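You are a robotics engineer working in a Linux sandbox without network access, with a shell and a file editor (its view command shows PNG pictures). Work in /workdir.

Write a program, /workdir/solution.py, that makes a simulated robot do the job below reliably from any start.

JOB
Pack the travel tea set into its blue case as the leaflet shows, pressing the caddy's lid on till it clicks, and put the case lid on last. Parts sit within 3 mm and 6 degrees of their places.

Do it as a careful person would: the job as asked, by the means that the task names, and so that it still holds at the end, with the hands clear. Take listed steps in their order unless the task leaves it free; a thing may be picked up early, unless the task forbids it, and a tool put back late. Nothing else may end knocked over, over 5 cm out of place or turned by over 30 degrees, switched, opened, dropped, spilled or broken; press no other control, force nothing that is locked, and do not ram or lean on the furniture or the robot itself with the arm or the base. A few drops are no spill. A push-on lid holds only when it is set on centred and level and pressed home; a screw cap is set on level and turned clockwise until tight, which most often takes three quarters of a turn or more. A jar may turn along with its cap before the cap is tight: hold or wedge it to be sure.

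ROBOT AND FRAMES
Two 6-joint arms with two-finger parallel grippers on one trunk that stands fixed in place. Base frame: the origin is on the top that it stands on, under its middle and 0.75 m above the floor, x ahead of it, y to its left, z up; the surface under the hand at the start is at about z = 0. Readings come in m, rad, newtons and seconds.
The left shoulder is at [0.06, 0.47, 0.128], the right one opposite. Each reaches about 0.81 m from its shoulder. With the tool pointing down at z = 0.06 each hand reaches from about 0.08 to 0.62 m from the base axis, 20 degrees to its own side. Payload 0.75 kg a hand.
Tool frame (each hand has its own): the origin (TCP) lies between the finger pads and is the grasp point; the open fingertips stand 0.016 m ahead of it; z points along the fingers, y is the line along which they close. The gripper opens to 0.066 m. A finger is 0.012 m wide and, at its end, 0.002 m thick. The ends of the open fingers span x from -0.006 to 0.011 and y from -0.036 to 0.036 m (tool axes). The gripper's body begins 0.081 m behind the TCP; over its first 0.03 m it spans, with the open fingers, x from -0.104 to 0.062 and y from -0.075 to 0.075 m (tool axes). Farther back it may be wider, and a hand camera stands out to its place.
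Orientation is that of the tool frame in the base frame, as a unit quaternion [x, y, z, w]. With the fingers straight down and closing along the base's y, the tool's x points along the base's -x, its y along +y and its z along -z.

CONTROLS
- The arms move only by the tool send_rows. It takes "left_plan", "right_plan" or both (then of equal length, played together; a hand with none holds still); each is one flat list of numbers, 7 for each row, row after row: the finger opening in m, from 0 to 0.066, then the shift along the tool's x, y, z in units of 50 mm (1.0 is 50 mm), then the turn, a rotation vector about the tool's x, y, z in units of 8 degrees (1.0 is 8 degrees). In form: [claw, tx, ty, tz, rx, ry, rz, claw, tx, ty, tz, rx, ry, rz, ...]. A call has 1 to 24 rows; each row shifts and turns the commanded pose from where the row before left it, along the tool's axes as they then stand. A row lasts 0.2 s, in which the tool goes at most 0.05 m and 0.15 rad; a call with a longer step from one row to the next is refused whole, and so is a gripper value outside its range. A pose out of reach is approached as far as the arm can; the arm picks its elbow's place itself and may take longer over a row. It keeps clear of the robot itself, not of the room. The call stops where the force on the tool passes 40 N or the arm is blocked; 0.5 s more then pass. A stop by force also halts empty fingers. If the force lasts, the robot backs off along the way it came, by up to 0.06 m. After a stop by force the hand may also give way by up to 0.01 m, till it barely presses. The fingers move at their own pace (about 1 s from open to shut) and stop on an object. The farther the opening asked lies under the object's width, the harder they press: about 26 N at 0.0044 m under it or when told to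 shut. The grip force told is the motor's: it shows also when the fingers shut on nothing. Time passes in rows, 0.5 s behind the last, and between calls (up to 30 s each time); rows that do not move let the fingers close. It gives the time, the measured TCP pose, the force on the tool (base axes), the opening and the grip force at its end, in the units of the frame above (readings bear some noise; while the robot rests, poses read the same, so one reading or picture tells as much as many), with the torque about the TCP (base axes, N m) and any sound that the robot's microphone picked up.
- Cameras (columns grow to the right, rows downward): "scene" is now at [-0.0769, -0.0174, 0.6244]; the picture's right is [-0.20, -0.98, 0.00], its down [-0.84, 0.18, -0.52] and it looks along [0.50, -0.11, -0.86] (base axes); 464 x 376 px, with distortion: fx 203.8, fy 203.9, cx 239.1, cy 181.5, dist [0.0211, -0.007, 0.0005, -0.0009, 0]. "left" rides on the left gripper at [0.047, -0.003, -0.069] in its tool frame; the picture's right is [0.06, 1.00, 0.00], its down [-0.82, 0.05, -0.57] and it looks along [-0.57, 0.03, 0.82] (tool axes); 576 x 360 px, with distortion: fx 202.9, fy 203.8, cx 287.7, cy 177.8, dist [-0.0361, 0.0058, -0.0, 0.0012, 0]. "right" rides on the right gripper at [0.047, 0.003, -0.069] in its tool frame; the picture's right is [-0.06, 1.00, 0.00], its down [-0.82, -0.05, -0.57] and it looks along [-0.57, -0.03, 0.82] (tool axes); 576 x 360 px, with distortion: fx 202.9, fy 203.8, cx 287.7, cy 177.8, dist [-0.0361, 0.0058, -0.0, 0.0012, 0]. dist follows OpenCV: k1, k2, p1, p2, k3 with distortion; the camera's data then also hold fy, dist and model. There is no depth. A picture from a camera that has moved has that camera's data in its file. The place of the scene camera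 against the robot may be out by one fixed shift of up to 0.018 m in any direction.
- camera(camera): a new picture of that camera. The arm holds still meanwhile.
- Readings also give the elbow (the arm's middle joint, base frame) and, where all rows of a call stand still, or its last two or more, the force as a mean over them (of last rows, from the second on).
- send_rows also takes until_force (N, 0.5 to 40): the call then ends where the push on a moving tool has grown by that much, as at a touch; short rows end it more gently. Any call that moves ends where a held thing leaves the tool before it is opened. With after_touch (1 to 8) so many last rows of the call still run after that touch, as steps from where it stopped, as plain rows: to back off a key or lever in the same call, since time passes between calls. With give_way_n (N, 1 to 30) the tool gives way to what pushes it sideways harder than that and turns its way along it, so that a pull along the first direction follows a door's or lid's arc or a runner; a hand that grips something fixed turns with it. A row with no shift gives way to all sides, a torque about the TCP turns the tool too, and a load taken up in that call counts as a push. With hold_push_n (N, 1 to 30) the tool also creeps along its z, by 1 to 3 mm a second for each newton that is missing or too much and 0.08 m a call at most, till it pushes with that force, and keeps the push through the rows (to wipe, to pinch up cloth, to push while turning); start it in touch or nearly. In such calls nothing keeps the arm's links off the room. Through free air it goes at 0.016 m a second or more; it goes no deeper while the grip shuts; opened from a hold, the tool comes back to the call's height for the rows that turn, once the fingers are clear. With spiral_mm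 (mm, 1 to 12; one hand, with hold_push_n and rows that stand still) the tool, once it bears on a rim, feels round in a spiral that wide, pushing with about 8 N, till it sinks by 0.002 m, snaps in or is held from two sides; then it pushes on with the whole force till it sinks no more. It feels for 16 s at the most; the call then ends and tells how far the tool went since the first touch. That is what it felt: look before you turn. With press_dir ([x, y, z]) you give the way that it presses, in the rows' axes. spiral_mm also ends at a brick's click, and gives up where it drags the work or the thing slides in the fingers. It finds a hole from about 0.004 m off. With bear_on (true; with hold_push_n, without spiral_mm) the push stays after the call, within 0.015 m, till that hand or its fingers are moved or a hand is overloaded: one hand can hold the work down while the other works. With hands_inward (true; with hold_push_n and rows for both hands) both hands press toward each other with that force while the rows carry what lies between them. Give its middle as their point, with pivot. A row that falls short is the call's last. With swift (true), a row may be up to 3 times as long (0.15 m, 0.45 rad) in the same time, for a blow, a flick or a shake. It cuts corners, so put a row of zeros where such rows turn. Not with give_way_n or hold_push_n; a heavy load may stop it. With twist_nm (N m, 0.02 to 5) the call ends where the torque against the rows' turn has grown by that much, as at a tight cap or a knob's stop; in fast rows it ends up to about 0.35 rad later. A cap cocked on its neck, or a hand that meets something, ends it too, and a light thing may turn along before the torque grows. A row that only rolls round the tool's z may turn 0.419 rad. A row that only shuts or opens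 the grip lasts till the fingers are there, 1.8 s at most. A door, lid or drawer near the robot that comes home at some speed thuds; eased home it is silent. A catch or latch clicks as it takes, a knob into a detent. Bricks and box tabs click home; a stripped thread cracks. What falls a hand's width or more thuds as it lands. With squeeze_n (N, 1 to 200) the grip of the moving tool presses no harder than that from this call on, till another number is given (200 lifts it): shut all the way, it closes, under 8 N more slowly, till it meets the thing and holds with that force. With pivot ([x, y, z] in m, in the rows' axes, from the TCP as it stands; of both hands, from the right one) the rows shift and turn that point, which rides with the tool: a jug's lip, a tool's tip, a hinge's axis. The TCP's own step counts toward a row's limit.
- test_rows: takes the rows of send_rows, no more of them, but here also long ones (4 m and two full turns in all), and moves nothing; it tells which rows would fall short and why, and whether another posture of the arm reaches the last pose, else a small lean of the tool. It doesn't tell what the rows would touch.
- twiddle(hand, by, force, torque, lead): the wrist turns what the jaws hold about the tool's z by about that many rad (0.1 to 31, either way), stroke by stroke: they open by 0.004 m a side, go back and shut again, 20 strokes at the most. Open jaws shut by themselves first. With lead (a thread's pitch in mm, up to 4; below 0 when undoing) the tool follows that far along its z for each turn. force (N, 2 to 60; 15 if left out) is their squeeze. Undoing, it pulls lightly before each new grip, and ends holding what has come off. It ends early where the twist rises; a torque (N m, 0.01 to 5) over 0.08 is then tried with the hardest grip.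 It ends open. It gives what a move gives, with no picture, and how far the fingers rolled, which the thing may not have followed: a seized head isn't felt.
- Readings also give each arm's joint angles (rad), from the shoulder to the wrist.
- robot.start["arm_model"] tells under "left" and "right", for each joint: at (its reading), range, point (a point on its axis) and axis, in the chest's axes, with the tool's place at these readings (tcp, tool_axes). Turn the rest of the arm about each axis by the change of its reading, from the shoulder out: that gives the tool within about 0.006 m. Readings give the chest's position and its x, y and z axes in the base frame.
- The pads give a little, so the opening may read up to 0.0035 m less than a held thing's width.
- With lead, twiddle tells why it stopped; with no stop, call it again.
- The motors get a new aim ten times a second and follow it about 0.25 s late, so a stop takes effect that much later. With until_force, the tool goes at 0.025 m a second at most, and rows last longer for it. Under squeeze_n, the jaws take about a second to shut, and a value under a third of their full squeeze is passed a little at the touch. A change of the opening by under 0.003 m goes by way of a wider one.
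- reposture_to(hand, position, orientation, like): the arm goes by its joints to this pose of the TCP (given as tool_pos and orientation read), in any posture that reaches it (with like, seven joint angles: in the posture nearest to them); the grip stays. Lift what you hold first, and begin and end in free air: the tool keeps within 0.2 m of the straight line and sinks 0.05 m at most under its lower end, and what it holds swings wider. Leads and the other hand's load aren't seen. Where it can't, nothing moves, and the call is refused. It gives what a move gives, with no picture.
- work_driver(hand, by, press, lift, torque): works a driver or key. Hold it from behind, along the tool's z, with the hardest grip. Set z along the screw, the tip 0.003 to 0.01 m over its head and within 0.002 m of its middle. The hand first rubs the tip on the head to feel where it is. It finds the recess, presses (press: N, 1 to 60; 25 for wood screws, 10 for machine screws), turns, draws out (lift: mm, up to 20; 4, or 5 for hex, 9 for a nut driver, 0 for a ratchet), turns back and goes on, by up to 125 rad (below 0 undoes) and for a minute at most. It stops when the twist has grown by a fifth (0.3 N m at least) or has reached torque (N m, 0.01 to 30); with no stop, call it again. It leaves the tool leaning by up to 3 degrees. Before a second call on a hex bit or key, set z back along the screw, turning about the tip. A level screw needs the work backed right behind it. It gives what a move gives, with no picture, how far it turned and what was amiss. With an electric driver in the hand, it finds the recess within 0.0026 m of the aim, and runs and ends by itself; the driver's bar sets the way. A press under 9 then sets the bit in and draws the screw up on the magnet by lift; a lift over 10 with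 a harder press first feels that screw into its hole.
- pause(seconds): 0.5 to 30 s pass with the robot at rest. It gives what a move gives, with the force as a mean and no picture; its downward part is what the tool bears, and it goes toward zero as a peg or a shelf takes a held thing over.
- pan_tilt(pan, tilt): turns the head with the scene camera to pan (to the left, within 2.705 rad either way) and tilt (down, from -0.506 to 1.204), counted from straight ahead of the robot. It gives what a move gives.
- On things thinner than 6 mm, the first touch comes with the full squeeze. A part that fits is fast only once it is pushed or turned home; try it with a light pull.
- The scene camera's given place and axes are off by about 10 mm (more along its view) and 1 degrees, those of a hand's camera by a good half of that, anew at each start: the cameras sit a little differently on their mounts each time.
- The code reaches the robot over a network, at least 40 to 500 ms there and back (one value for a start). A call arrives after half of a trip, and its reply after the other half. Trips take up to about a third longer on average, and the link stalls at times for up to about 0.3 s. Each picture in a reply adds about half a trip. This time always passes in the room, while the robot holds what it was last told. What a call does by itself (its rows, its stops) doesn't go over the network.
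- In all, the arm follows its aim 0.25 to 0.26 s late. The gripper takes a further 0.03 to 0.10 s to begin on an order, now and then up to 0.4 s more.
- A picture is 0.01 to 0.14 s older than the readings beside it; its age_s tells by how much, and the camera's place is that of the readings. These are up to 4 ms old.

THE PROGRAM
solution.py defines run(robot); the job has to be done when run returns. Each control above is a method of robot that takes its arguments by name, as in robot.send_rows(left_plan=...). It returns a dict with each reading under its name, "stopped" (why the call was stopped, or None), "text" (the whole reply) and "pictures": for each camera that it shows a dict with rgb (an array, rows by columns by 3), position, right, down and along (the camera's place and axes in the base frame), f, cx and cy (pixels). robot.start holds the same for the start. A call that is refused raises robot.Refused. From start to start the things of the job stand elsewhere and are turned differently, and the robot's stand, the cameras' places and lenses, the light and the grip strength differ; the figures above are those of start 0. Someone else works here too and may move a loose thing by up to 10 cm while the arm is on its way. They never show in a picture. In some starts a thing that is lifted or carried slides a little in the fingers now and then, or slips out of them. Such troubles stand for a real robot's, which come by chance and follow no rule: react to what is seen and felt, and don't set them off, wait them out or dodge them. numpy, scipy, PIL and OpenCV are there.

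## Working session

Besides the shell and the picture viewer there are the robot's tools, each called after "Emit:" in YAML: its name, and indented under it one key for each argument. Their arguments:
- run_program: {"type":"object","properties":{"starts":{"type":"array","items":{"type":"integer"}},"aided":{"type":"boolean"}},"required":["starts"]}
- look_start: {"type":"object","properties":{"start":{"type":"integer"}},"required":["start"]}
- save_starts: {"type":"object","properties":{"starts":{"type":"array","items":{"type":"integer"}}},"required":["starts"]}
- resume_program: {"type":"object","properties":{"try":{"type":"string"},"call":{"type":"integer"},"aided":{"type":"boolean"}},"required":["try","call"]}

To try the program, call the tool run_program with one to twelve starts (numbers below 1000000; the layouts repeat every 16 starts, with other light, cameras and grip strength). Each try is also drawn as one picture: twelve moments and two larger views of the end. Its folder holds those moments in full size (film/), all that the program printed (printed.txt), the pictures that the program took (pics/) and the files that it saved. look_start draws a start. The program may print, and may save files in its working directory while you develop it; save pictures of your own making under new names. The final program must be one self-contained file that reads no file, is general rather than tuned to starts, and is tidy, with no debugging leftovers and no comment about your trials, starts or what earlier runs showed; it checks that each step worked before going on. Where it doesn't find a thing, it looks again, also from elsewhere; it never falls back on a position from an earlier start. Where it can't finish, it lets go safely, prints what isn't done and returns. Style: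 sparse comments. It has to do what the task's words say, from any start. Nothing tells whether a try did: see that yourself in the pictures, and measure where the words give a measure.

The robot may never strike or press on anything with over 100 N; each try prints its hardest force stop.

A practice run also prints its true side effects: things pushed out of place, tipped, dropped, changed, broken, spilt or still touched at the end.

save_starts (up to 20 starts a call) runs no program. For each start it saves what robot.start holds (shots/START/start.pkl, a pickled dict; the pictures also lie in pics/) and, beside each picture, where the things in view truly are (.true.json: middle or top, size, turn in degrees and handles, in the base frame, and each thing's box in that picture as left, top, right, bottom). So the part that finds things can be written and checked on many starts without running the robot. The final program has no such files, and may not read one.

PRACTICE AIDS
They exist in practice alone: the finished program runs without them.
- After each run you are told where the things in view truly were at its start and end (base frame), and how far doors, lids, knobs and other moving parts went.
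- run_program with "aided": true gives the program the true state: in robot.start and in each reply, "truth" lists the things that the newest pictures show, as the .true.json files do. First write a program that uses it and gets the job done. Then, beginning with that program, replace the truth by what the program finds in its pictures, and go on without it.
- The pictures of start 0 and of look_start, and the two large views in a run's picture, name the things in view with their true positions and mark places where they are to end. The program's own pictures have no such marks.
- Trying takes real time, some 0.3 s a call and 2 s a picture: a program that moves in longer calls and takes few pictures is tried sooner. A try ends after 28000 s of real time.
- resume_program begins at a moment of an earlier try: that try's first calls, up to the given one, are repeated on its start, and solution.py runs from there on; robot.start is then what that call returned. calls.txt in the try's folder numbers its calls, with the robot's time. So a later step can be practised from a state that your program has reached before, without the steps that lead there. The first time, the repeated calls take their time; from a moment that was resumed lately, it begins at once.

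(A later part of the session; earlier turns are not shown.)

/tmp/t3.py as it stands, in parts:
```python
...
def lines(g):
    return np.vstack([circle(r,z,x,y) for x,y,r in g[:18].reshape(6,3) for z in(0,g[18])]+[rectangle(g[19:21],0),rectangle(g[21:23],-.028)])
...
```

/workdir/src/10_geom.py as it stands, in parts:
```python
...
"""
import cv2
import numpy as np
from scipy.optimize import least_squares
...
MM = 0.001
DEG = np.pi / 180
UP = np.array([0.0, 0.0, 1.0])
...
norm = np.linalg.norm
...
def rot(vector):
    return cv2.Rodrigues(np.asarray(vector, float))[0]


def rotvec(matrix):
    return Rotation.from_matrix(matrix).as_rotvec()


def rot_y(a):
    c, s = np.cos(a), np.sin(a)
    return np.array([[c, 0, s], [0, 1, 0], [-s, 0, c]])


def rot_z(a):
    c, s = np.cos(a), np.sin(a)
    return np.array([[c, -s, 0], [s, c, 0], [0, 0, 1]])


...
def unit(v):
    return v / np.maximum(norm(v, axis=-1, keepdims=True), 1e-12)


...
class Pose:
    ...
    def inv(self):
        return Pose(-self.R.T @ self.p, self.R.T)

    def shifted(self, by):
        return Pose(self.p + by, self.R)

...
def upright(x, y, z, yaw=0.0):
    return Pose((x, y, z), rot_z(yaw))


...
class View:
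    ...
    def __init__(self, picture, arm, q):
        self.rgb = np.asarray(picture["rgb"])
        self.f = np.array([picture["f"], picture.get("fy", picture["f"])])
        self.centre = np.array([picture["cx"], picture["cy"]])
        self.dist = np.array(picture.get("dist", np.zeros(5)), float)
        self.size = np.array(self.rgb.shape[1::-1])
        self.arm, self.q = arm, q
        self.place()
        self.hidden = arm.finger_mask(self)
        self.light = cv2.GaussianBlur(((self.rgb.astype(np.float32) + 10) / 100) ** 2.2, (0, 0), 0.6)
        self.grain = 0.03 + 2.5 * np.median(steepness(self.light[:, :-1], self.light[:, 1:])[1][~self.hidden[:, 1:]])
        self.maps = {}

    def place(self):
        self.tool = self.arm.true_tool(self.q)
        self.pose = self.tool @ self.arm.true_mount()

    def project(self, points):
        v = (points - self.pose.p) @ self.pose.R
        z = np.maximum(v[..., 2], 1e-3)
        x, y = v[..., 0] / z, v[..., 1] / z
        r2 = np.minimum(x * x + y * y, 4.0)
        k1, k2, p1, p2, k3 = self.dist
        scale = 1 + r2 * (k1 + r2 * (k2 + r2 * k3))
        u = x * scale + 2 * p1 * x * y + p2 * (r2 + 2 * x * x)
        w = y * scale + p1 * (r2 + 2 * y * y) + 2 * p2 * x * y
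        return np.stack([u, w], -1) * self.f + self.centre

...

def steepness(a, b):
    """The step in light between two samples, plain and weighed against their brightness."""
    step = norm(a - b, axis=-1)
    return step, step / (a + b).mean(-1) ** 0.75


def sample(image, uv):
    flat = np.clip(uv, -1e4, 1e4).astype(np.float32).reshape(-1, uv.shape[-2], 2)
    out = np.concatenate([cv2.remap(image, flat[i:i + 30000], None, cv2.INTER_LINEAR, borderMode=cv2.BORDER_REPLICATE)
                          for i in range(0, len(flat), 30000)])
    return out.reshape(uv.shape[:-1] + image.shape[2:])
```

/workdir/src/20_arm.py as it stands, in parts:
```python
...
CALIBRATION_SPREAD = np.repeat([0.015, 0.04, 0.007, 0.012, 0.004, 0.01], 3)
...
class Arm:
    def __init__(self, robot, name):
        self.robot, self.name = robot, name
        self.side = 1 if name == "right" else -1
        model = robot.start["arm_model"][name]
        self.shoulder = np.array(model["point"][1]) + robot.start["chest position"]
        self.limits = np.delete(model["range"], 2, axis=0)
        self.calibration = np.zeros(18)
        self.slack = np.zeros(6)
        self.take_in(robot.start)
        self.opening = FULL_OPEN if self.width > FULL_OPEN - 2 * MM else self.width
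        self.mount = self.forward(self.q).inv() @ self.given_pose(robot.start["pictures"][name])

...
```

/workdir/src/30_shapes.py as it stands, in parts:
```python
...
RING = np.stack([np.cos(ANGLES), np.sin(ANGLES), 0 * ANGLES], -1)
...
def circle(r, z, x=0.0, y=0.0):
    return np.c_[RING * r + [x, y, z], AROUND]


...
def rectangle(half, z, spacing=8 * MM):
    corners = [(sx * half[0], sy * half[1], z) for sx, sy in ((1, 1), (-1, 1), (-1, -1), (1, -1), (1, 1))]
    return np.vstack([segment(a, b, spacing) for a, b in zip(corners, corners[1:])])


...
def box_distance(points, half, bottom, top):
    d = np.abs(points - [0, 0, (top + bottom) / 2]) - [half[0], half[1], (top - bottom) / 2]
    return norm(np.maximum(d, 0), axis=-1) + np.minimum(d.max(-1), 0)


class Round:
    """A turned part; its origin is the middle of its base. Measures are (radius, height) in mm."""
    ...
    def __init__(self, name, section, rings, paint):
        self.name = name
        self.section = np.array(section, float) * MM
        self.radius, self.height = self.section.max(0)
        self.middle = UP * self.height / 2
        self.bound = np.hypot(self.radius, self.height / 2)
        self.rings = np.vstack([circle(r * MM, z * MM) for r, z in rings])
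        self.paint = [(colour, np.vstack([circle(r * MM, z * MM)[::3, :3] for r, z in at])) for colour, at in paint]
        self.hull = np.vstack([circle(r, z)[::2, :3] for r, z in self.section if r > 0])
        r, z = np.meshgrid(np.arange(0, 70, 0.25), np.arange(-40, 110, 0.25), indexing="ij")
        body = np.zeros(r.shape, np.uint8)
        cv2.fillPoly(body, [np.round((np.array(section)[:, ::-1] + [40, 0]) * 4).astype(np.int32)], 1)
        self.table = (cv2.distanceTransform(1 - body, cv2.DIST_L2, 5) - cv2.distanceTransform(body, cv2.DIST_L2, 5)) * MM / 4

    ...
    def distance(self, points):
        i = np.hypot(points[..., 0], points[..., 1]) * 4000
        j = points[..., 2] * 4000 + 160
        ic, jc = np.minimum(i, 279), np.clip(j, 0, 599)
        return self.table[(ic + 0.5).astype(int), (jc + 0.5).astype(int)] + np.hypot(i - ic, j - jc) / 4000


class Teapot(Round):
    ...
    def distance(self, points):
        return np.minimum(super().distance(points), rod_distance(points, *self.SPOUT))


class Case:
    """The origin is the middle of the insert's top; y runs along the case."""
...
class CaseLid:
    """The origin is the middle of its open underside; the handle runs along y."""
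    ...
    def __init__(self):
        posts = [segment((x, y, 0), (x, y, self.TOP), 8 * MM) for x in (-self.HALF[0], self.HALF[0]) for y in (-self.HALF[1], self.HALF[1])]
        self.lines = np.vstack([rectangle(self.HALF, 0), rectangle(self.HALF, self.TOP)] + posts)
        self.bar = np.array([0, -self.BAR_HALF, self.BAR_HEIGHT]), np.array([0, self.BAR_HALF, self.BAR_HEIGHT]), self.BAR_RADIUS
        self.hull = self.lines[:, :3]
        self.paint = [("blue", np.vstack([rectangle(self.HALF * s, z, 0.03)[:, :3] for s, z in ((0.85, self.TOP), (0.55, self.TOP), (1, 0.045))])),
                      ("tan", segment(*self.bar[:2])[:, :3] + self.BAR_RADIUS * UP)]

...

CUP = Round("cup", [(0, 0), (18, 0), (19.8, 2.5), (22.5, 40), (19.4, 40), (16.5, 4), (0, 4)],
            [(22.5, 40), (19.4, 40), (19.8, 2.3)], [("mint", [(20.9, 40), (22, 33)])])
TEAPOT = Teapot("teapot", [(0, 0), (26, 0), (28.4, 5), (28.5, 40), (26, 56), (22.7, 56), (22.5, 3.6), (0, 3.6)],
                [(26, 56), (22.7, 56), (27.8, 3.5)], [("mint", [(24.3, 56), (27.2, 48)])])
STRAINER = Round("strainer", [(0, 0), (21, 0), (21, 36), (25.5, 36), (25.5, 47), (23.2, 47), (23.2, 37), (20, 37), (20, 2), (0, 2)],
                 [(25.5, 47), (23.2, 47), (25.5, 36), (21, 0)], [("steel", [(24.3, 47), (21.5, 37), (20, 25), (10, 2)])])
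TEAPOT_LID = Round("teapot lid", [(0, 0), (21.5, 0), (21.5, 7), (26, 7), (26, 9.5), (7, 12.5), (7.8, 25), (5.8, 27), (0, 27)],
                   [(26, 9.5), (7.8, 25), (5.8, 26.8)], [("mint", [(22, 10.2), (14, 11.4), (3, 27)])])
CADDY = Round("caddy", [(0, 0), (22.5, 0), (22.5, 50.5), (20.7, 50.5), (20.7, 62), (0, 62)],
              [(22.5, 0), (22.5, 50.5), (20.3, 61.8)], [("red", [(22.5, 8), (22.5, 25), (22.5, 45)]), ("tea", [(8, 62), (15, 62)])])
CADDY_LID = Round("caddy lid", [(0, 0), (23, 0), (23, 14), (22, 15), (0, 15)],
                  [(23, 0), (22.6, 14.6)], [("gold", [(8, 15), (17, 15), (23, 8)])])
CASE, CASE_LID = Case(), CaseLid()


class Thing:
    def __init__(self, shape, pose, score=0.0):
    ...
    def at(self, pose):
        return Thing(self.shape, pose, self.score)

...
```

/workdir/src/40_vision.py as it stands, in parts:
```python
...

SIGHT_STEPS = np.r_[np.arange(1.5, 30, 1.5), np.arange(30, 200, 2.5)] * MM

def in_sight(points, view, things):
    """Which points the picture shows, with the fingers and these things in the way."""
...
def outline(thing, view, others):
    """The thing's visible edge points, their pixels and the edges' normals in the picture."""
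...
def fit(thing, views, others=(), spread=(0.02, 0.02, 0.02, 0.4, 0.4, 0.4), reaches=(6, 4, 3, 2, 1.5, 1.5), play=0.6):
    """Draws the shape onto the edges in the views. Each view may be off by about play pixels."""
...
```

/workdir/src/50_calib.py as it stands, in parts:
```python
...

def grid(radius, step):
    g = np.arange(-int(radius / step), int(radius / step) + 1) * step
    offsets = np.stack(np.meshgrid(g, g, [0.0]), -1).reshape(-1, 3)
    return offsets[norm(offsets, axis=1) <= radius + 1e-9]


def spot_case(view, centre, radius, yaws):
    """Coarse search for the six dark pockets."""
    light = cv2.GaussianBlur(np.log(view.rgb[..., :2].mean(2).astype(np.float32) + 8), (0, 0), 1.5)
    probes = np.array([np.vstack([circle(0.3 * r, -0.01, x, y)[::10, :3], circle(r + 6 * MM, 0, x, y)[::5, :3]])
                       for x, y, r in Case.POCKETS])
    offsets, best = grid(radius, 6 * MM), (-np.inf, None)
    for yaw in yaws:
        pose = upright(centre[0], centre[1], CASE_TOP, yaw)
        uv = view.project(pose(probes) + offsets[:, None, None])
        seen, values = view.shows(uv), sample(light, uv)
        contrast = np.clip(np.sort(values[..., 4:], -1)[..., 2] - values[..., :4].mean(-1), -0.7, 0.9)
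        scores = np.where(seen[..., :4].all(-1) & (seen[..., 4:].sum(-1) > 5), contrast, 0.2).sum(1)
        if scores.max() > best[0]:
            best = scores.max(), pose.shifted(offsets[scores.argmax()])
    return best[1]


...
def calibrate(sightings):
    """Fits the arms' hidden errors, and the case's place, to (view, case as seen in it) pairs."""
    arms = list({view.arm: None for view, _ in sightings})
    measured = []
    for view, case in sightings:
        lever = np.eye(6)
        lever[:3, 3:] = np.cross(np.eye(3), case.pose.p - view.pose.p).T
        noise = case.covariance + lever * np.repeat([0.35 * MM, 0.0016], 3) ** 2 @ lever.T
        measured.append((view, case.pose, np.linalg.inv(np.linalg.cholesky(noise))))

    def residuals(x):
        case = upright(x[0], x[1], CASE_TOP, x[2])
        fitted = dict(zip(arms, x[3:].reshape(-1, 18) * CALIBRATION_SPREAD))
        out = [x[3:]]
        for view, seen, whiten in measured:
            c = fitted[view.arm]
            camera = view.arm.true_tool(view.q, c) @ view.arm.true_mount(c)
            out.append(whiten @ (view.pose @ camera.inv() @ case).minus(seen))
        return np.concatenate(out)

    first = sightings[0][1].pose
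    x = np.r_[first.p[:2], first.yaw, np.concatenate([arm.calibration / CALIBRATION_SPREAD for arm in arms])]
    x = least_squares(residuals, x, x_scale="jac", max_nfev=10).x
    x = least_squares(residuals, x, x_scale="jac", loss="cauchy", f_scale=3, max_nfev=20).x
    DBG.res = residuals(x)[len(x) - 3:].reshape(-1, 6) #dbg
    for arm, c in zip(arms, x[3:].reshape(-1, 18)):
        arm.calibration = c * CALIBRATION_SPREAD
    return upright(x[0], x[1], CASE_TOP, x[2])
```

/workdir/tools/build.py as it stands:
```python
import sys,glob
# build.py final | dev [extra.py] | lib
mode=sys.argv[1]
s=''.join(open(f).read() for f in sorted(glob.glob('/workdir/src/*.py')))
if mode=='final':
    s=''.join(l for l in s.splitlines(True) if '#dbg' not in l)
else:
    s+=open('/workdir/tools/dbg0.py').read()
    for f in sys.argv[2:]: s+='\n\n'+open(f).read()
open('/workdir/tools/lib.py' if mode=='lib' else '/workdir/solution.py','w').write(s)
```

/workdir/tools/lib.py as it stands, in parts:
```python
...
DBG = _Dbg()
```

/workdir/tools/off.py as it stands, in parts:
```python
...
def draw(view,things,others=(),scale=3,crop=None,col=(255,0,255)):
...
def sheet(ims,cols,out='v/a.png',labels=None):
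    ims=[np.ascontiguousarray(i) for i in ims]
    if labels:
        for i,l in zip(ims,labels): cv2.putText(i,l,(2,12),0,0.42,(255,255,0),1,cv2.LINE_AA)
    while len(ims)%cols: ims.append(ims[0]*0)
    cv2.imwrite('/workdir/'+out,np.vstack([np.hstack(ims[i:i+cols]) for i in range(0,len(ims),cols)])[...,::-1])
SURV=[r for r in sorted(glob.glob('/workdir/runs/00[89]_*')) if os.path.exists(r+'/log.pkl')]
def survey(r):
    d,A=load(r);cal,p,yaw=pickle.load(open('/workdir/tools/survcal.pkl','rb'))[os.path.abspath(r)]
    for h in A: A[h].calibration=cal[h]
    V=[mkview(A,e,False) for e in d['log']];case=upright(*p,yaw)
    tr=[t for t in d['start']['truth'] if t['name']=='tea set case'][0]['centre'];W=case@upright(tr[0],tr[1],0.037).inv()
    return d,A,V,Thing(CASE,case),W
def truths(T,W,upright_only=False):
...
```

View /workdir/v/a.png

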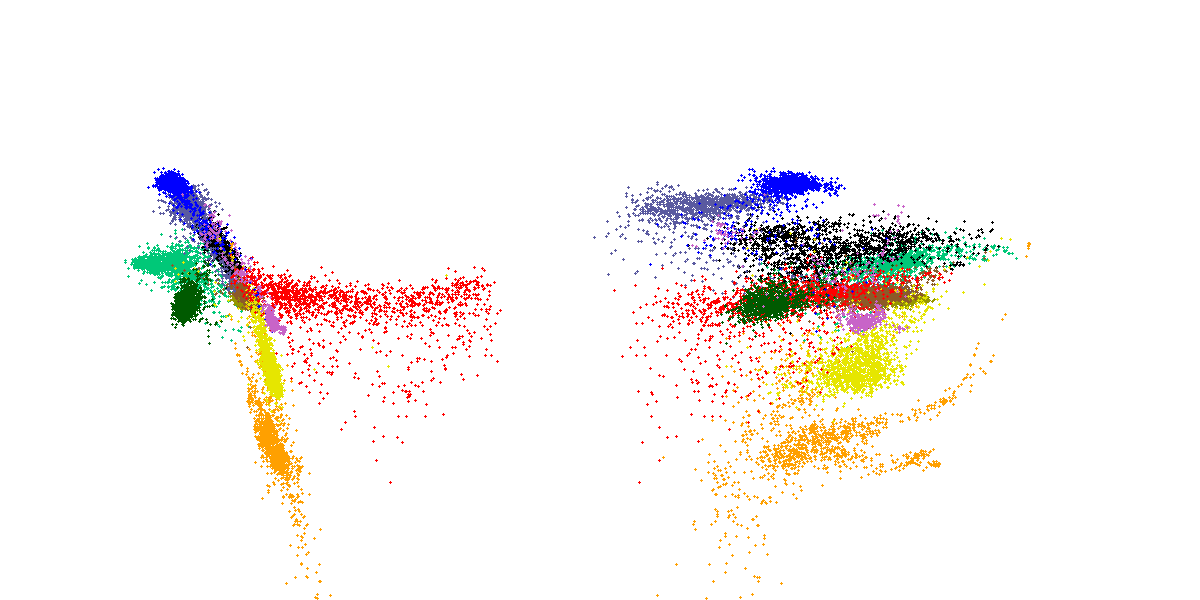

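```bash
cd /workdir && python3 - <<'E'
p='/workdir/src/10_geom.py';s=open(p).read()
s=s.replace('''        self.maps = {}
''','').replace('''import cv2
import numpy as np''','''from functools import cached_property

import cv2
import numpy as np''').replace('''    def project(self, points):''','''    @cached_property
    def tints(self):
        """Red and blue against green, in logarithms."""
        level = np.log(cv2.GaussianBlur(self.rgb.astype(np.float32), (0, 0), 0.7) + 6)
        return level[..., ::2] - level[..., 1:2]

    @cached_property
    def colours(self):
        """For each of the set's colours, how well each pixel matches it (0 to 1)."""
        red, blue = np.moveaxis(self.tints - self.arm.beige.astype(np.float32), -1, 0)
        green, glare = -red - blue / 2, ramp(self.rgb.min(2).astype(np.float32), 200, 240)
        maps = {"mint": ramp(green, 0.04, 0.13) * ramp(blue, -0.02, 0.06) * ramp(blue, 0.36, 0.27),
                "tea": ramp(green, 0.08, 0.16) * ramp(np.abs(blue + 0.02), 0.15, 0.08),
                "red": ramp(red + np.minimum(blue, 0) / 3, 0.12, 0.25),
                "gold": np.maximum(ramp(blue, -0.3, -0.5) * ramp(red, 0.5, 0.35), 0.7 * glare),
                "steel": ramp(np.abs(blue - 0.22), 0.18, 0.1) * ramp(np.abs(green + 0.03), 0.13, 0.06),
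                "blue": ramp(blue, 0.33, 0.42),
                "dark": ramp(blue, 0.2, 0.3),
                "tan": ramp(red, 0.03, 0.09) * ramp(np.abs(blue + 0.07), 0.16, 0.08),
                "beige": ramp(np.hypot(red, blue), 0.16, 0.08)}
        return {**maps, "not blue": 1 - maps["blue"]}

    @cached_property
    def edge_map(self):
        """Edge clarity times (cos, sin) of twice the normal's angle."""
        scale = 4 * (2 * self.light.mean(2, keepdims=True)) ** 0.75
        gx, gy = cv2.Sobel(self.light, -1, 1, 0) / scale, cv2.Sobel(self.light, -1, 0, 1) / scale
        xx, yy, xy = (gx * gx).sum(2), (gy * gy).sum(2), (gx * gy).sum(2)
        return cv2.GaussianBlur(np.dstack([xx - yy, 2 * xy]) / (xx + yy + np.float32(4 * self.grain) ** 2)[..., None], (0, 0), 0.8)

    def project(self, points):''').replace('''def steepness''','''def ramp(x, zero, one):
    return np.clip((x - zero) / (one - zero), 0, 1)


def steepness''')
open(p,'w').write(s)
p='/workdir/src/20_arm.py';s=open(p).read()
s=s.replace("        self.slack = np.zeros(6)\n        self.take_in","        self.beige = np.array([0.04, -0.21])\n        self.slack = np.zeros(6)\n        self.take_in")
open(p,'w').write(s)
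p='/workdir/src/30_shapes.py';s=open(p).read()
s=s.replace('''                      ("tan", segment''','''                      ("not blue", rectangle(self.HALF + 0.015, 0, 0.03)[:, :3]),
                      ("tan", segment''')
open(p,'w').write(s)
p='/workdir/src/50_calib.py';s=open(p).read()
a=s.index("def grid(");b=s.index("def spot_case")
g=s[a:b];s=s[:a]+s[b:]
s=s.replace('''        arm.calibration = c * CALIBRATION_SPREAD
''','''        arm.calibration = c * CALIBRATION_SPREAD
        tops = [(view, case, case.pose(CASE.paint[1][1])) for view, case in sightings if view.arm is arm]
        arm.beige = np.median(np.vstack([sample(view.tints, view.project(top))[in_sight(top, view, [])] for view, _, top in tops]), 0)
''')
open(p,'w').write(s)
open('/workdir/src/45_search.py','w').write('''

'''+g+'''def colour_match(thing, views, others, offsets=np.zeros((1, 3))):
    total, count = np.zeros(len(offsets)), 0.0
    for view in views:
        for colour, spots in thing.shape.paint:
            points = thing.pose(spots)
            points = points[in_sight(points, view, [thing, *others])]
            if len(points):
                total += sample(view.colours[colour], view.project(points + offsets[:, None])).sum(1) / len(spots)
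                count += len(points) / len(spots)
    return total / (count + 0.05)


def edge_match(thing, views, others, offsets):
    total, count = np.zeros(len(offsets)), 10
    for view in views:
        points, _, n = outline(thing, view, others)
        if len(points):
            doubled = np.stack([n[:, 0] ** 2 - n[:, 1] ** 2, 2 * n[:, 0] * n[:, 1]], -1)
            total += (sample(view.edge_map, view.project(points + offsets[:, None])) * doubled).sum((1, 2))
            count += len(points)
    return total / count


def best_views(thing, views, others, count=4):
    """The views that show most of the thing from nearest."""
    points = thing.pose(thing.shape.hull[::7])
    shares = [in_sight(points, view, others).mean() for view in views]
    ranked = sorted(zip(shares, views), key=lambda sv: -sv[0] ** 2 / norm(sv[1].pose.p - thing.middle))
    return [view for share, view in ranked[:count] if share > 0.25]


def resting(shape, spot, R, level):
    """The pose with this turn that has the part's top over the spot and its lowest point at that level."""
    pose = Pose(-R @ (shape.middle if abs(R[2, 2]) < 0.5 else 2 * shape.middle), R)
    return pose.shifted([spot[0], spot[1], level - pose(shape.hull)[:, 2].min()])


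def postures(shape, spot):
    """Ways to rest: upright on the table or the board, leaning on the board's edge, or fallen over."""
    if shape is CASE_LID:
        return [resting(shape, spot, rot_z(a), 6 * MM) for a in np.arange(0, 180, 6) * DEG]
    poses = [resting(shape, spot, np.eye(3), level) for level in (0, BOARD_TOP)]
    poses += [resting(shape, spot, rot(19 * DEG * way), 0) for way in RING[::5]]
    if shape.height > shape.radius * 1.5:
        poses += [resting(shape, spot, rot(np.pi / 2 * way), BOARD_TOP / 2) for way in RING[::2]]
    return poses


def colour_spots(shape, views, others, places, count):
    """The places where the shape's colours gather in the views."""
    total, weight = np.zeros(len(places)), np.full(len(places), 0.5)
    for view in views:
        seen = in_sight(places + shape.height * UP, view, others) / (0.1 + norm(places - view.pose.p, axis=1)) ** 2 / 6
        values = [sample(view.colours[colour], view.project(places[:, None] + spots + 5 * MM * UP)).mean(1) for colour, spots in shape.paint]
        total, weight = total + seen * (values[0] if shape is CASE_LID else np.max(values, 0)), weight + seen
    merit, spots = total / weight, []
    while len(spots) < count and merit.max() > 0.2:
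        spots.append(places[merit.argmax()])
        merit[norm(places - spots[-1], axis=1) < 0.85 * shape.bound] = 0
    return spots


def judge(thing, views, others):
    """Sets the thing's score from its edges, its colours and how it rests."""
    low = thing.pose(thing.shape.hull)[:, 2].min()
    afloat = max(low - BOARD_TOP, -low, 0)
    thing.score *= np.sqrt(ramp(colour_match(thing, views, others)[0], 0.1, 0.75)) * ramp(afloat, 9 * MM, 3 * MM)
    return thing


def identify(shape, spot, views, others):
    """The best fit of the shape about this spot."""
    poses = postures(shape, spot)
    views = best_views(Thing(shape, poses[0]), views, others)
    offsets = grid(0.05, 6 * MM) if shape is CASE_LID else grid(0.016, 2.5 * MM)
    ranked = []
    for pose in poses:
        thing = Thing(shape, pose)
        merit = edge_match(thing, views, others, offsets) + (3 if shape is CASE_LID else 0.4) * colour_match(thing, views, others, offsets)
        ranked.append((merit.max(), thing.at(pose.shifted(offsets[merit.argmax()]))))
    ranked.sort(key=lambda entry: -entry[0])
    reaches = (12, 9, 6, 4, 3, 2, 1.5) if shape is CASE_LID else (4, 3, 2, 2, 1.5, 1.5)
    return max((judge(fit(thing, views, others, RESTING, reaches), views, others) for _, thing in ranked[:2]), key=lambda t: t.score)


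def search(wanted, views, others, places):
    """Finds as many of the wanted shapes as it can; the best fit wins each place."""
    wanted, candidates, found = list(wanted), [], []
    for shape in dict.fromkeys(wanted):
        rivals = sum(other.paint[0][0] == shape.paint[0][0] for other in wanted)
        candidates += [identify(shape, spot, views, others) for spot in colour_spots(shape, views, others, places, 2 * rivals + 3)]
    DBG.cands = candidates #dbg
    for thing in sorted(candidates, key=lambda t: -t.score):
        free = all(other.distance(thing.pose(thing.shape.hull)).min() > -3 * MM and norm(other.middle - thing.middle) > 0.035
                   for other in [*found, *others])
        if thing.shape in wanted and thing.score > SURE and free:
            wanted.remove(thing.shape)
            found.append(thing)
    return found
''')
p='/workdir/src/40_vision.py';s=open(p).read()
s=s.replace("SIGHT_STEPS = np","BOARD_TOP = 0.009\nSURE = 0.25\nRESTING = (0.01, 0.01, 0.004, 0.2, 0.2, 0.2)\nSIGHT_STEPS = np",1)
open(p,'w').write(s)
E
sed -i "s/CAL\[r\]=({h:a.calibration for h,a in A.items()}/CAL[r]=({h:(a.calibration,a.beige) for h,a in A.items()}/" /tmp/t2.py; sed -i "s/for h in A: A\[h\].calibration=cal\[h\]/for h in A: A[h].calibration,A[h].beige=cal[h]/" tools/off.py; cp /tmp/t2.py tools/survcal.py; python3 tools/survcal.py >/dev/null
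cat > tools/tsearch.py <<'E'
import sys;sys.path.insert(0,'/workdir/tools')
from off import *
np.set_printoptions(precision=1,suppress=True,linewidth=220)
SM=[TEAPOT,STRAINER,TEAPOT_LID,CUP,CUP,CUP,CUP,CADDY,CADDY_LID]
for r in SURV[int(sys.argv[1])::2]:
    d,A,V,case,W=survey(r);T=truths(d['start']['truth'],W);t0=time.time()
    pl=grid(0.56,0.006)+[.25,0,0];pl=pl[(pl[:,0]>0.0)&(pl[:,0]<.52)];pl=pl[case.distance(pl+.02*UP)>0.015]
    F=search([CASE_LID],V,[case],pl[::5]);t1=time.time()
    F+=search(SM,V,[case]+F,pl)
    s=r[-8:]+' %.0f+%.0fs'%(t1-t0,time.time()-t1)
    for t in T:
        c=[f for f in F if f.shape is t.shape and norm((f.middle-t.middle)[:2])<.012]
        s+=' %s:'%(t.shape.name[:3]+t.shape.name[-3:-2])+('%.2f/%.0f/%.0f'%(c[0].score,norm(c[0].middle-t.middle)*1000,c[0].pose.tilt/DEG-t.tilt) if c else 'MISS')
    fp=sorted([(round(f.score,2),f.shape.name,(f.middle*1000).round()[:2].tolist()) for f in DBG.cands if not any(t.shape is f.shape and norm(f.middle-t.middle)<.015 for t in T)])[::-1][:2]
    print(s,'\n      FP',[(float(a),b,c) for a,b,c in fp],flush=True)
E
export OMP_NUM_THREADS=1 OPENBLAS_NUM_THREADS=1; (python3 tools/tsearch.py 0 > /tmp/o0 2>&1 & sleep 2; python3 tools/tsearch.py 1 > /tmp/o1 2>&1; wait); cat /tmp/o0 /tmp/o1
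```

```text
_start17 5+23s cupc:0.63/0/0 cupc:0.62/1/0 cupc:0.51/1/0 cupc:0.60/1/1 teap:0.56/1/1 strn:MISS teal:0.60/0/1 cadd:0.48/1/1 casl:0.70/1/0 cadl:0.46/0/3 
      FP [(0.28, 'cup', [378.0, 203.0]), (0.27, 'cup', [386.0, 215.0])]
_start51 5+22s cupc:0.64/0/1 cupc:0.57/1/0 cupc:0.58/0/-0 cupc:0.61/2/0 teap:0.43/2/0 strn:MISS teal:0.55/1/-1 cadd:0.57/1/1 casl:0.60/0/0 cadl:0.51/0/2 
      FP [(0.31, 'cup', [427.0, 215.0]), (0.28, 'cup', [441.0, 217.0])]
start105 5+23s cupc:0.54/1/-1 cupc:0.48/1/1 cupc:0.59/0/0 cupc:0.61/1/1 teap:0.48/1/0 strn:MISS teal:0.52/1/1 cadd:0.43/2/2 casl:0.74/1/0 cadl:0.42/3/-11 
      FP [(0.27, 'teapot lid', [403.0, 238.0]), (0.27, 'cup', [384.0, 217.0])]
start156 5+24s cupc:0.64/0/0 cupc:0.55/1/-0 cupc:0.48/1/-0 cupc:0.53/0/0 teap:0.39/1/2 strn:MISS teal:0.59/1/-0 cadd:0.49/1/1 casl:0.66/1/0 cadl:0.53/1/3 
      FP [(0.28, 'teapot', [454.0, 165.0]), (0.28, 'cup', [462.0, 207.0])]
start190 5+23s cupc:0.61/0/2 cupc:0.60/1/0 cupc:0.67/0/0 cupc:0.63/1/-0 teap:0.49/2/1 strn:MISS teal:0.61/0/1 cadd:0.57/0/1 casl:0.64/0/1 cadl:0.51/1/4 
      FP [(0.32, 'strainer', [480.0, -84.0]), (0.27, 'strainer', [507.0, -37.0])]
_start36 5+24s cupc:0.50/0/1 cupc:0.57/1/1 cupc:0.66/1/0 cupc:0.51/1/2 teap:0.49/1/0 strn:MISS teal:0.55/1/-0 cadd:0.49/2/1 casl:0.62/0/0 cadl:0.40/2/7 
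      FP [(0.24, 'cup', [142.0, 140.0]), (0.23, 'cup', [417.0, 237.0])]
_start34 5+22s cupc:0.61/0/1 cupc:0.41/1/1 cupc:0.54/0/0 cupc:0.65/1/1 teap:0.52/1/1 strn:MISS teal:0.59/1/0 cadd:0.48/1/0 casl:0.71/1/0 cadl:0.57/1/3 
      FP [(0.3, 'teapot lid', [390.0, 216.0]), (0.29, 'teapot lid', [390.0, 217.0])]
_start70 4+21s cupc:0.65/1/0 cupc:0.59/1/0 cupc:0.55/1/0 cupc:0.57/0/1 teap:0.53/1/0 strn:MISS teal:0.61/1/0 cadd:0.51/2/1 casl:0.67/1/0 cadl:0.60/1/3 
      FP [(0.27, 'cup', [378.0, 158.0]), (0.26, 'cup', [375.0, 153.0])]
start139 5+20s cupc:0.62/1/1 cupc:0.47/1/1 cupc:0.66/1/0 cupc:0.60/1/0 teap:0.57/1/0 strn:MISS teal:0.63/0/-0 cadd:0.53/3/1 casl:0.73/1/0 cadl:0.46/2/0 
      FP [(0.27, 'teapot lid', [365.0, 349.0]), (0.26, 'teapot lid', [149.0, 83.0])]
start173 5+21s cupc:0.58/1/0 cupc:0.59/0/0 cupc:0.48/1/1 cupc:0.55/1/0 teap:0.48/1/0 strn:MISS teal:0.52/1/1 cadd:0.49/1/0 casl:0.69/1/1 cadl:0.55/1/3 
      FP [(0.25, 'cup', [384.0, 217.0]), (0.23, 'teapot lid', [407.0, 232.0])]
start207 5+23s cupc:0.64/1/1 cupc:0.58/0/1 cupc:0.59/1/0 cupc:0.58/0/0 teap:0.48/1/0 strn:MISS teal:0.56/0/0 cadd:0.48/1/0 casl:0.67/0/0 cadl:0.58/1/3 
      FP [(0.28, 'cup', [429.0, 227.0]), (0.26, 'cup', [410.0, 219.0])]
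_start88 5+24s cupc:0.51/0/1 cupc:0.64/1/-0 cupc:0.61/0/0 cupc:0.60/1/-0 teap:0.52/1/0 strn:MISS teal:0.61/1/0 cadd:0.45/1/1 casl:0.65/1/0 cadl:0.42/1/5 
      FP [(0.3, 'cup', [386.0, 258.0]), (0.28, 'teapot lid', [283.0, 196.0])]
```

```bash
cd /workdir && cat > /tmp/t8.py <<'E'
import sys;sys.path.insert(0,'/workdir/tools')
from off import *
np.set_printoptions(precision=0,suppress=True,linewidth=220)
for r in SURV[:4]:
    d,A,V,case,W=survey(r);T=truths(d['start']['truth'],W);t=[t for t in T if t.shape is STRAINER][0]
    pl=grid(0.56,0.006)+[.25,0,0];pl=pl[(pl[:,0]>0.0)&(pl[:,0]<.52)];pl=pl[case.distance(pl+.02*UP)>0.015]
    S=colour_spots(STRAINER,V,[case],pl,6)
    f=identify(STRAINER,t.pose.p,V,[case])
    print(t.pose.p[:2]*1000,'true score %.2f colour %.2f'%(f.score,colour_match(f,V,[case])[0]),'seeds',*(np.array(S)[:,:2]*1000))
E
python3 /tmp/t8.py
```

```text
[387. 126.] true score 0.53 colour 0.95 seeds [472. -54.] [478. 120.] [496. -36.] [490. -78.] [ 472. -240.] [514. -60.]
[384. 123.] true score 0.45 colour 0.94 seeds [466. -66.] [466. -36.] [472. 114.] [496. -48.] [496. 132.] [502. -78.]
[386. 127.] true score 0.44 colour 0.95 seeds [466. -42.] [478. 120.] [496. -30.] [490. -60.] [502. 138.] [ 478. -234.]
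[303. 160.] true score 0.44 colour 0.97 seeds [ 460. -114.] [ 490. -108.] [472.  66.] [460. -84.] [496.  84.] [ 484. -138.]
```

```bash
cd /workdir && python3 - <<'E'
p='/workdir/src/30_shapes.py';s=open(p).read()
s=s.replace('''CUP = Round(''','''class Slab:
    """A flat board; the origin is the middle of its face."""
    middle = np.zeros(3)

    def __init__(self, name, half, thickness, colour):
        self.name, self.half, self.thickness = name, np.array(half), thickness
        self.bound = norm(half)
        self.lines = rectangle(self.half, 0, 0.012)
        self.hull = self.lines[:, :3]
        self.paint = [(colour, rectangle(self.half - 0.008, 0, 0.04)[:, :3]),
                      ("not " + colour, rectangle(self.half + 0.012, 0, 0.04)[:, :3])]

    def edges(self, eye):
        return self.lines

    def distance(self, points):
        return box_distance(points, self.half, -self.thickness, 0)


CUP = Round(''')
s=s.replace("CASE, CASE_LID = Case(), CaseLid()\n",'''CASE, CASE_LID = Case(), CaseLid()
BOARD = Slab("board", (0.145, 0.32), 0.009, "beige")
LEAFLET = Slab("leaflet", (0.153, 0.21), 0.02, "paper")
''')
open(p,'w').write(s)
p='/workdir/src/10_geom.py';s=open(p).read()
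s=s.replace('''                "beige": ramp(np.hypot(red, blue), 0.16, 0.08)}
        return {**maps, "not blue": 1 - maps["blue"]}''','''                "paper": ramp(np.hypot(red + 0.07, blue - 0.22), 0.14, 0.07) * ramp(self.light[..., 1], 0.6, 1.0),
                "beige": ramp(np.hypot(red, blue), 0.16, 0.08)}
        return {**maps, **{"not " + colour: 1 - maps[colour] for colour in ("blue", "paper", "beige")}}''')
open(p,'w').write(s)
p='/workdir/src/45_search.py';s=open(p).read()
a=s.index("def colour_spots");b=s.index("def judge")
s=s[:a]+'''def likely_spots(shape, views, others, places, count):
    """The places where the shape's colours, and for round parts their rims, gather in the views."""
    colour, weight, weights = np.zeros(len(places)), np.full(len(places), 0.5), []
    for view in views:
        seen = in_sight(places + shape.height * UP, view, others) / (0.1 + norm(places - view.pose.p, axis=1)) ** 2 / 6
        values = [sample(view.colours[name], view.project(places[:, None] + spots[::2] + 5 * MM * UP)).mean(1) for name, spots in shape.paint]
        colour, weight = colour + seen * (values[0] if shape is CASE_LID else np.max(values, 0)), weight + seen
        weights.append(seen)
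    merit = colour / weight
    keep = np.flatnonzero(merit > 0.2)
    places, merit = places[keep], merit[keep]
    if shape is not CASE_LID and len(keep):
        rim, rims = shape.top[::2] + 5 * MM * UP, np.zeros(len(keep))
        for view, seen in zip(views, weights):
            uv = view.project(places[:, None] + rim)
            t = unit(np.roll(uv, 1, 1) - np.roll(uv, -1, 1))
            doubled = np.stack([t[..., 1] ** 2 - t[..., 0] ** 2, -2 * t[..., 0] * t[..., 1]], -1)
            rims += seen[keep] * (sample(cv2.GaussianBlur(view.edge_map, (0, 0), 1.2), uv) * doubled).sum(2).mean(1)
        merit *= 0.03 + np.maximum(rims / weight[keep], 0)
    spots = []
    while len(spots) < count and merit.any():
        spots.append(places[merit.argmax()])
        merit[norm(places - spots[-1], axis=1) < 0.85 * shape.bound] = 0
    return spots


'''+s[b:]
s=s.replace("colour_spots(","likely_spots(")
s+='''

def find_slab(shape, guess, views, others):
    """Slides and turns a board or the leaflet over the table till its border matches."""
    views, offsets, best = best_views(Thing(shape, guess), views, others, 8), grid(0.13, 8 * MM), (-1, None)
    for yaw in np.arange(-12, 13, 4) * DEG:
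        thing = Thing(shape, Pose(guess.p, rot_z(yaw) @ guess.R))
        merit = colour_match(thing, views, others, offsets)
        if merit.max() > best[0]:
            best = merit.max(), thing.at(thing.pose.shifted(offsets[merit.argmax()]))
    return fit(best[1], views, others, (0.01, 0.01, 0.001, 0.003, 0.003, 0.05), (7, 5, 4, 3, 2, 1.5))
'''
open(p,'w').write(s)
p='/workdir/src/30_shapes.py';s=open(p).read()
s=s.replace('''        self.paint = [(colour, np.vstack([circle(r * MM''','''        self.top = self.rings[:len(RING), :3]
        self.paint = [(colour, np.vstack([circle(r * MM''')
s=s.replace("[(22.5, 0), (22.5, 50.5), (20.3, 61.8)]","[(20.3, 61.8), (22.5, 50.5), (22.5, 0)]").replace("[(23, 0), (22.6, 14.6)]","[(22.6, 14.6), (23, 0)]")
open(p,'w').write(s)
E
cat > /tmp/t8.py <<'E'
import sys;sys.path.insert(0,'/workdir/tools')
from off import *
np.set_printoptions(precision=1,suppress=True,linewidth=220)
ims=[]
for r in SURV:
    d,A,V,case,W=survey(r);T=truths(d['start']['truth'],W);t=[t for t in T if t.shape is CASE_LID][0];t0=time.time()
    b=find_slab(BOARD,upright(*case.pose.p[:2],0.009),V,[case,t])
    l=find_slab(LEAFLET,Pose(case.pose.p*[1,1,0]+[.2,0,.133],rot_y(-60*DEG)),V,[case,t])
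    I=case.pose.inv()
    print(r[-8:],(I@b.pose).p*1000,round((I@b.pose).yaw/DEG,1),round(b.score,2),(I@l.pose).p*1000,rotvec((I@l.pose).R)/DEG,round(l.score,2),'%.1f'%(time.time()-t0))
    if len(ims)<2: ims.append(draw(V[8+len(ims)*2],[b,l],[case,t],1.5))
sheet(ims,2)
E
python3 /tmp/t8.py
```

```text
_start17 [-50.4 -30.2 -29.3] 0.0 0.56 [184.4 -18.8  98.3] [  0.5 -60.    0.1] 0.69 0.5
_start34 [-49.7 -30.  -28.7] -0.0 0.46 [181.6 -20.4 101.1] [  0.1 -60.1   0. ] 0.67 0.5
_start51 [-50.2 -29.6 -29.2] -0.1 0.55 [182.1 -20.3 101.4] [ -0. -60.   0.] 0.78 0.5
_start70 [-50.2 -29.3 -29.4] 0.0 0.56 [181.8 -19.4 101.8] [ -0.1 -60.   -0. ] 0.84 0.6
start105 [-50.3 -29.8 -29.2] 0.0 0.56 [181.8 -19.9 101.5] [  0. -60.   0.] 0.82 0.6
start139 [-50.2 -29.5 -29.5] 0.0 0.59 [182.2 -20.5 101.2] [  0.1 -60.    0. ] 0.81 0.6
start156 [-50.5 -29.8 -29.5] 0.0 0.58 [182.  -20.2 101.7] [  0.1 -60.    0. ] 0.83 0.6
start173 [-50.5 -30.2 -29.2] 0.0 0.47 [182.1 -20.1 101.5] [  0. -60.   0.] 0.78 0.6
start190 [-50.2 -29.9 -29.3] 0.0 0.53 [182.1 -20.  101.2] [  0. -60.   0.] 0.78 0.6
start207 [-50.4 -29.5 -29.1] -0.1 0.53 [181.9 -20.1 101.7] [  0. -60.  -0.] 0.85 0.6
_start36 [-50.1 -30.7 -29.1] 0.0 0.57 [181.7 -20.3 101.4] [  0.  -60.1   0. ] 0.65 0.6
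_start88 [-50.4 -29.6 -29.4] 0.0 0.55 [181.8 -20.3 101.1] [  0.1 -60.1   0. ] 0.72 0.6
```

View /workdir/v/a.png

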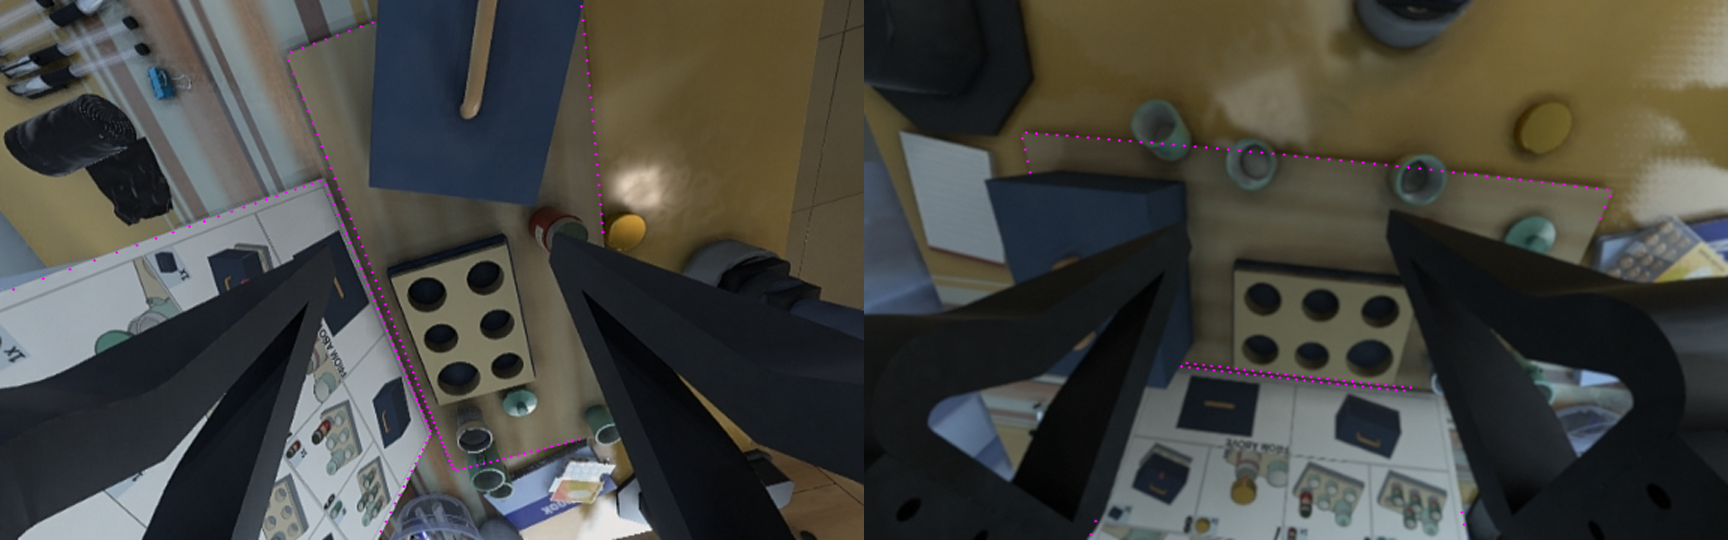

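```bash
cd /workdir && python3 - <<'E'
p='tools/tsearch.py';s=open(p).read()
s=s.replace("    F+=search(SM,V,[case]+F,pl)","    l=find_slab(LEAFLET,Pose(case.pose.p*[1,1,0]+[.2,0,.138],rot_y(-60*DEG)),V,[case]+F)\n    F+=search(SM,V,[case,l]+F,pl)")
open(p,'w').write(s)
E
export OMP_NUM_THREADS=1 OPENBLAS_NUM_THREADS=1; (python3 tools/tsearch.py 0 > /tmp/o0 2>&1 & sleep 2; python3 tools/tsearch.py 1 > /tmp/o1 2>&1; wait); cat /tmp/o0 /tmp/o1 | cut -c1-200
```

```text
_start17 4+22s cupc:0.63/0/0 cupc:0.62/1/0 cupc:0.51/1/0 cupc:0.60/1/1 teap:0.56/1/1 strn:0.53/1/0 teal:0.60/0/1 cadd:0.48/1/1 casl:0.70/1/0 cadl:0.46/0/3 
      FP [(0.27, 'cup', [385.0, 216.0]), (0.26, 'teapot lid', [404.0, 232.0])]
_start51 4+21s cupc:0.65/0/1 cupc:0.57/1/0 cupc:0.58/0/-0 cupc:0.61/2/0 teap:0.49/2/0 strn:0.44/2/4 teal:0.54/1/-1 cadd:0.57/1/1 casl:0.60/0/0 cadl:0.51/0/2 
      FP [(0.29, 'cup', [427.0, 215.0]), (0.29, 'cup', [416.0, 222.0])]
start105 4+22s cupc:0.55/1/-1 cupc:0.48/1/1 cupc:0.59/0/0 cupc:0.61/1/1 teap:0.48/1/0 strn:0.43/1/1 teal:0.52/0/1 cadd:0.46/2/0 casl:0.74/1/0 cadl:0.41/1/3 
      FP [(0.31, 'strainer', [501.0, -82.0]), (0.29, 'strainer', [488.0, 123.0])]
start156 4+25s cupc:0.64/0/0 cupc:0.55/1/-0 cupc:0.48/1/-0 cupc:0.53/0/0 teap:0.39/1/2 strn:0.42/1/1 teal:0.59/1/0 cadd:0.49/1/1 casl:0.66/1/0 cadl:0.52/1/5 
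      FP [(0.27, 'cup', [458.0, 205.0]), (0.27, 'cup', [451.0, 161.0])]
start190 4+22s cupc:0.61/0/2 cupc:0.60/1/0 cupc:0.67/0/0 cupc:0.63/1/-0 teap:0.49/2/1 strn:0.45/1/1 teal:0.60/0/1 cadd:0.57/0/1 casl:0.64/0/1 cadl:0.51/1/4 
      FP [(0.33, 'strainer', [494.0, 116.0]), (0.27, 'cup', [141.0, 119.0])]
_start36 4+23s cupc:0.50/0/1 cupc:0.56/1/1 cupc:0.66/1/0 cupc:0.51/1/2 teap:0.49/1/0 strn:0.47/1/0 teal:0.55/1/-0 cadd:0.49/2/1 casl:0.62/0/0 cadl:0.38/2/6 
      FP [(0.36, 'strainer', [501.0, -91.0]), (0.27, 'strainer', [490.0, 110.0])]
_start34 4+20s cupc:0.61/0/1 cupc:0.41/1/1 cupc:0.54/0/0 cupc:0.65/1/1 teap:0.52/1/1 strn:0.45/1/2 teal:0.59/1/0 cadd:0.48/1/0 casl:0.71/1/0 cadl:0.53/1/2 
      FP [(0.35, 'strainer', [223.0, 291.0]), (0.28, 'teapot lid', [152.0, -222.0])]
_start70 4+21s cupc:0.66/1/0 cupc:0.59/1/0 cupc:0.55/1/0 cupc:0.57/0/1 teap:0.51/1/0 strn:0.44/1/1 teal:0.62/1/0 cadd:0.50/3/1 casl:0.66/0/0 cadl:0.55/0/3 
      FP [(0.31, 'strainer', [490.0, -140.0]), (0.28, 'cup', [378.0, 158.0])]
start139 4+20s cupc:0.62/1/1 cupc:0.47/1/1 cupc:0.66/1/0 cupc:0.60/1/0 teap:0.57/1/0 strn:0.47/1/1 teal:0.63/0/-0 cadd:0.53/3/1 casl:0.75/1/0 cadl:0.46/2/-0 
      FP [(0.28, 'strainer', [483.0, 169.0]), (0.26, 'cup', [263.0, 227.0])]
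start173 4+20s cupc:0.58/1/1 cupc:0.59/0/0 cupc:0.48/1/1 cupc:0.55/1/0 teap:0.48/1/0 strn:0.48/1/1 teal:0.52/1/1 cadd:0.49/1/0 casl:0.69/1/1 cadl:0.55/1/3 
      FP [(0.26, 'cup', [395.0, 212.0]), (0.25, 'cup', [374.0, 214.0])]
start207 5+23s cupc:0.64/1/1 cupc:0.58/0/1 cupc:0.59/1/0 cupc:0.58/0/0 teap:0.48/1/0 strn:0.40/1/2 teal:0.56/0/0 cadd:0.48/1/0 casl:0.67/0/0 cadl:0.58/1/3 
      FP [(0.28, 'cup', [415.0, 239.0]), (0.27, 'teapot lid', [454.0, 241.0])]
_start88 4+21s cupc:0.52/0/1 cupc:0.64/1/-0 cupc:0.61/0/0 cupc:0.61/1/-0 teap:0.52/1/1 strn:0.49/0/0 teal:0.61/1/0 cadd:0.45/1/1 casl:0.65/1/0 cadl:0.42/1/5 
      FP [(0.39, 'strainer', [502.0, -40.0]), (0.27, 'strainer', [506.0, 396.0])]
```

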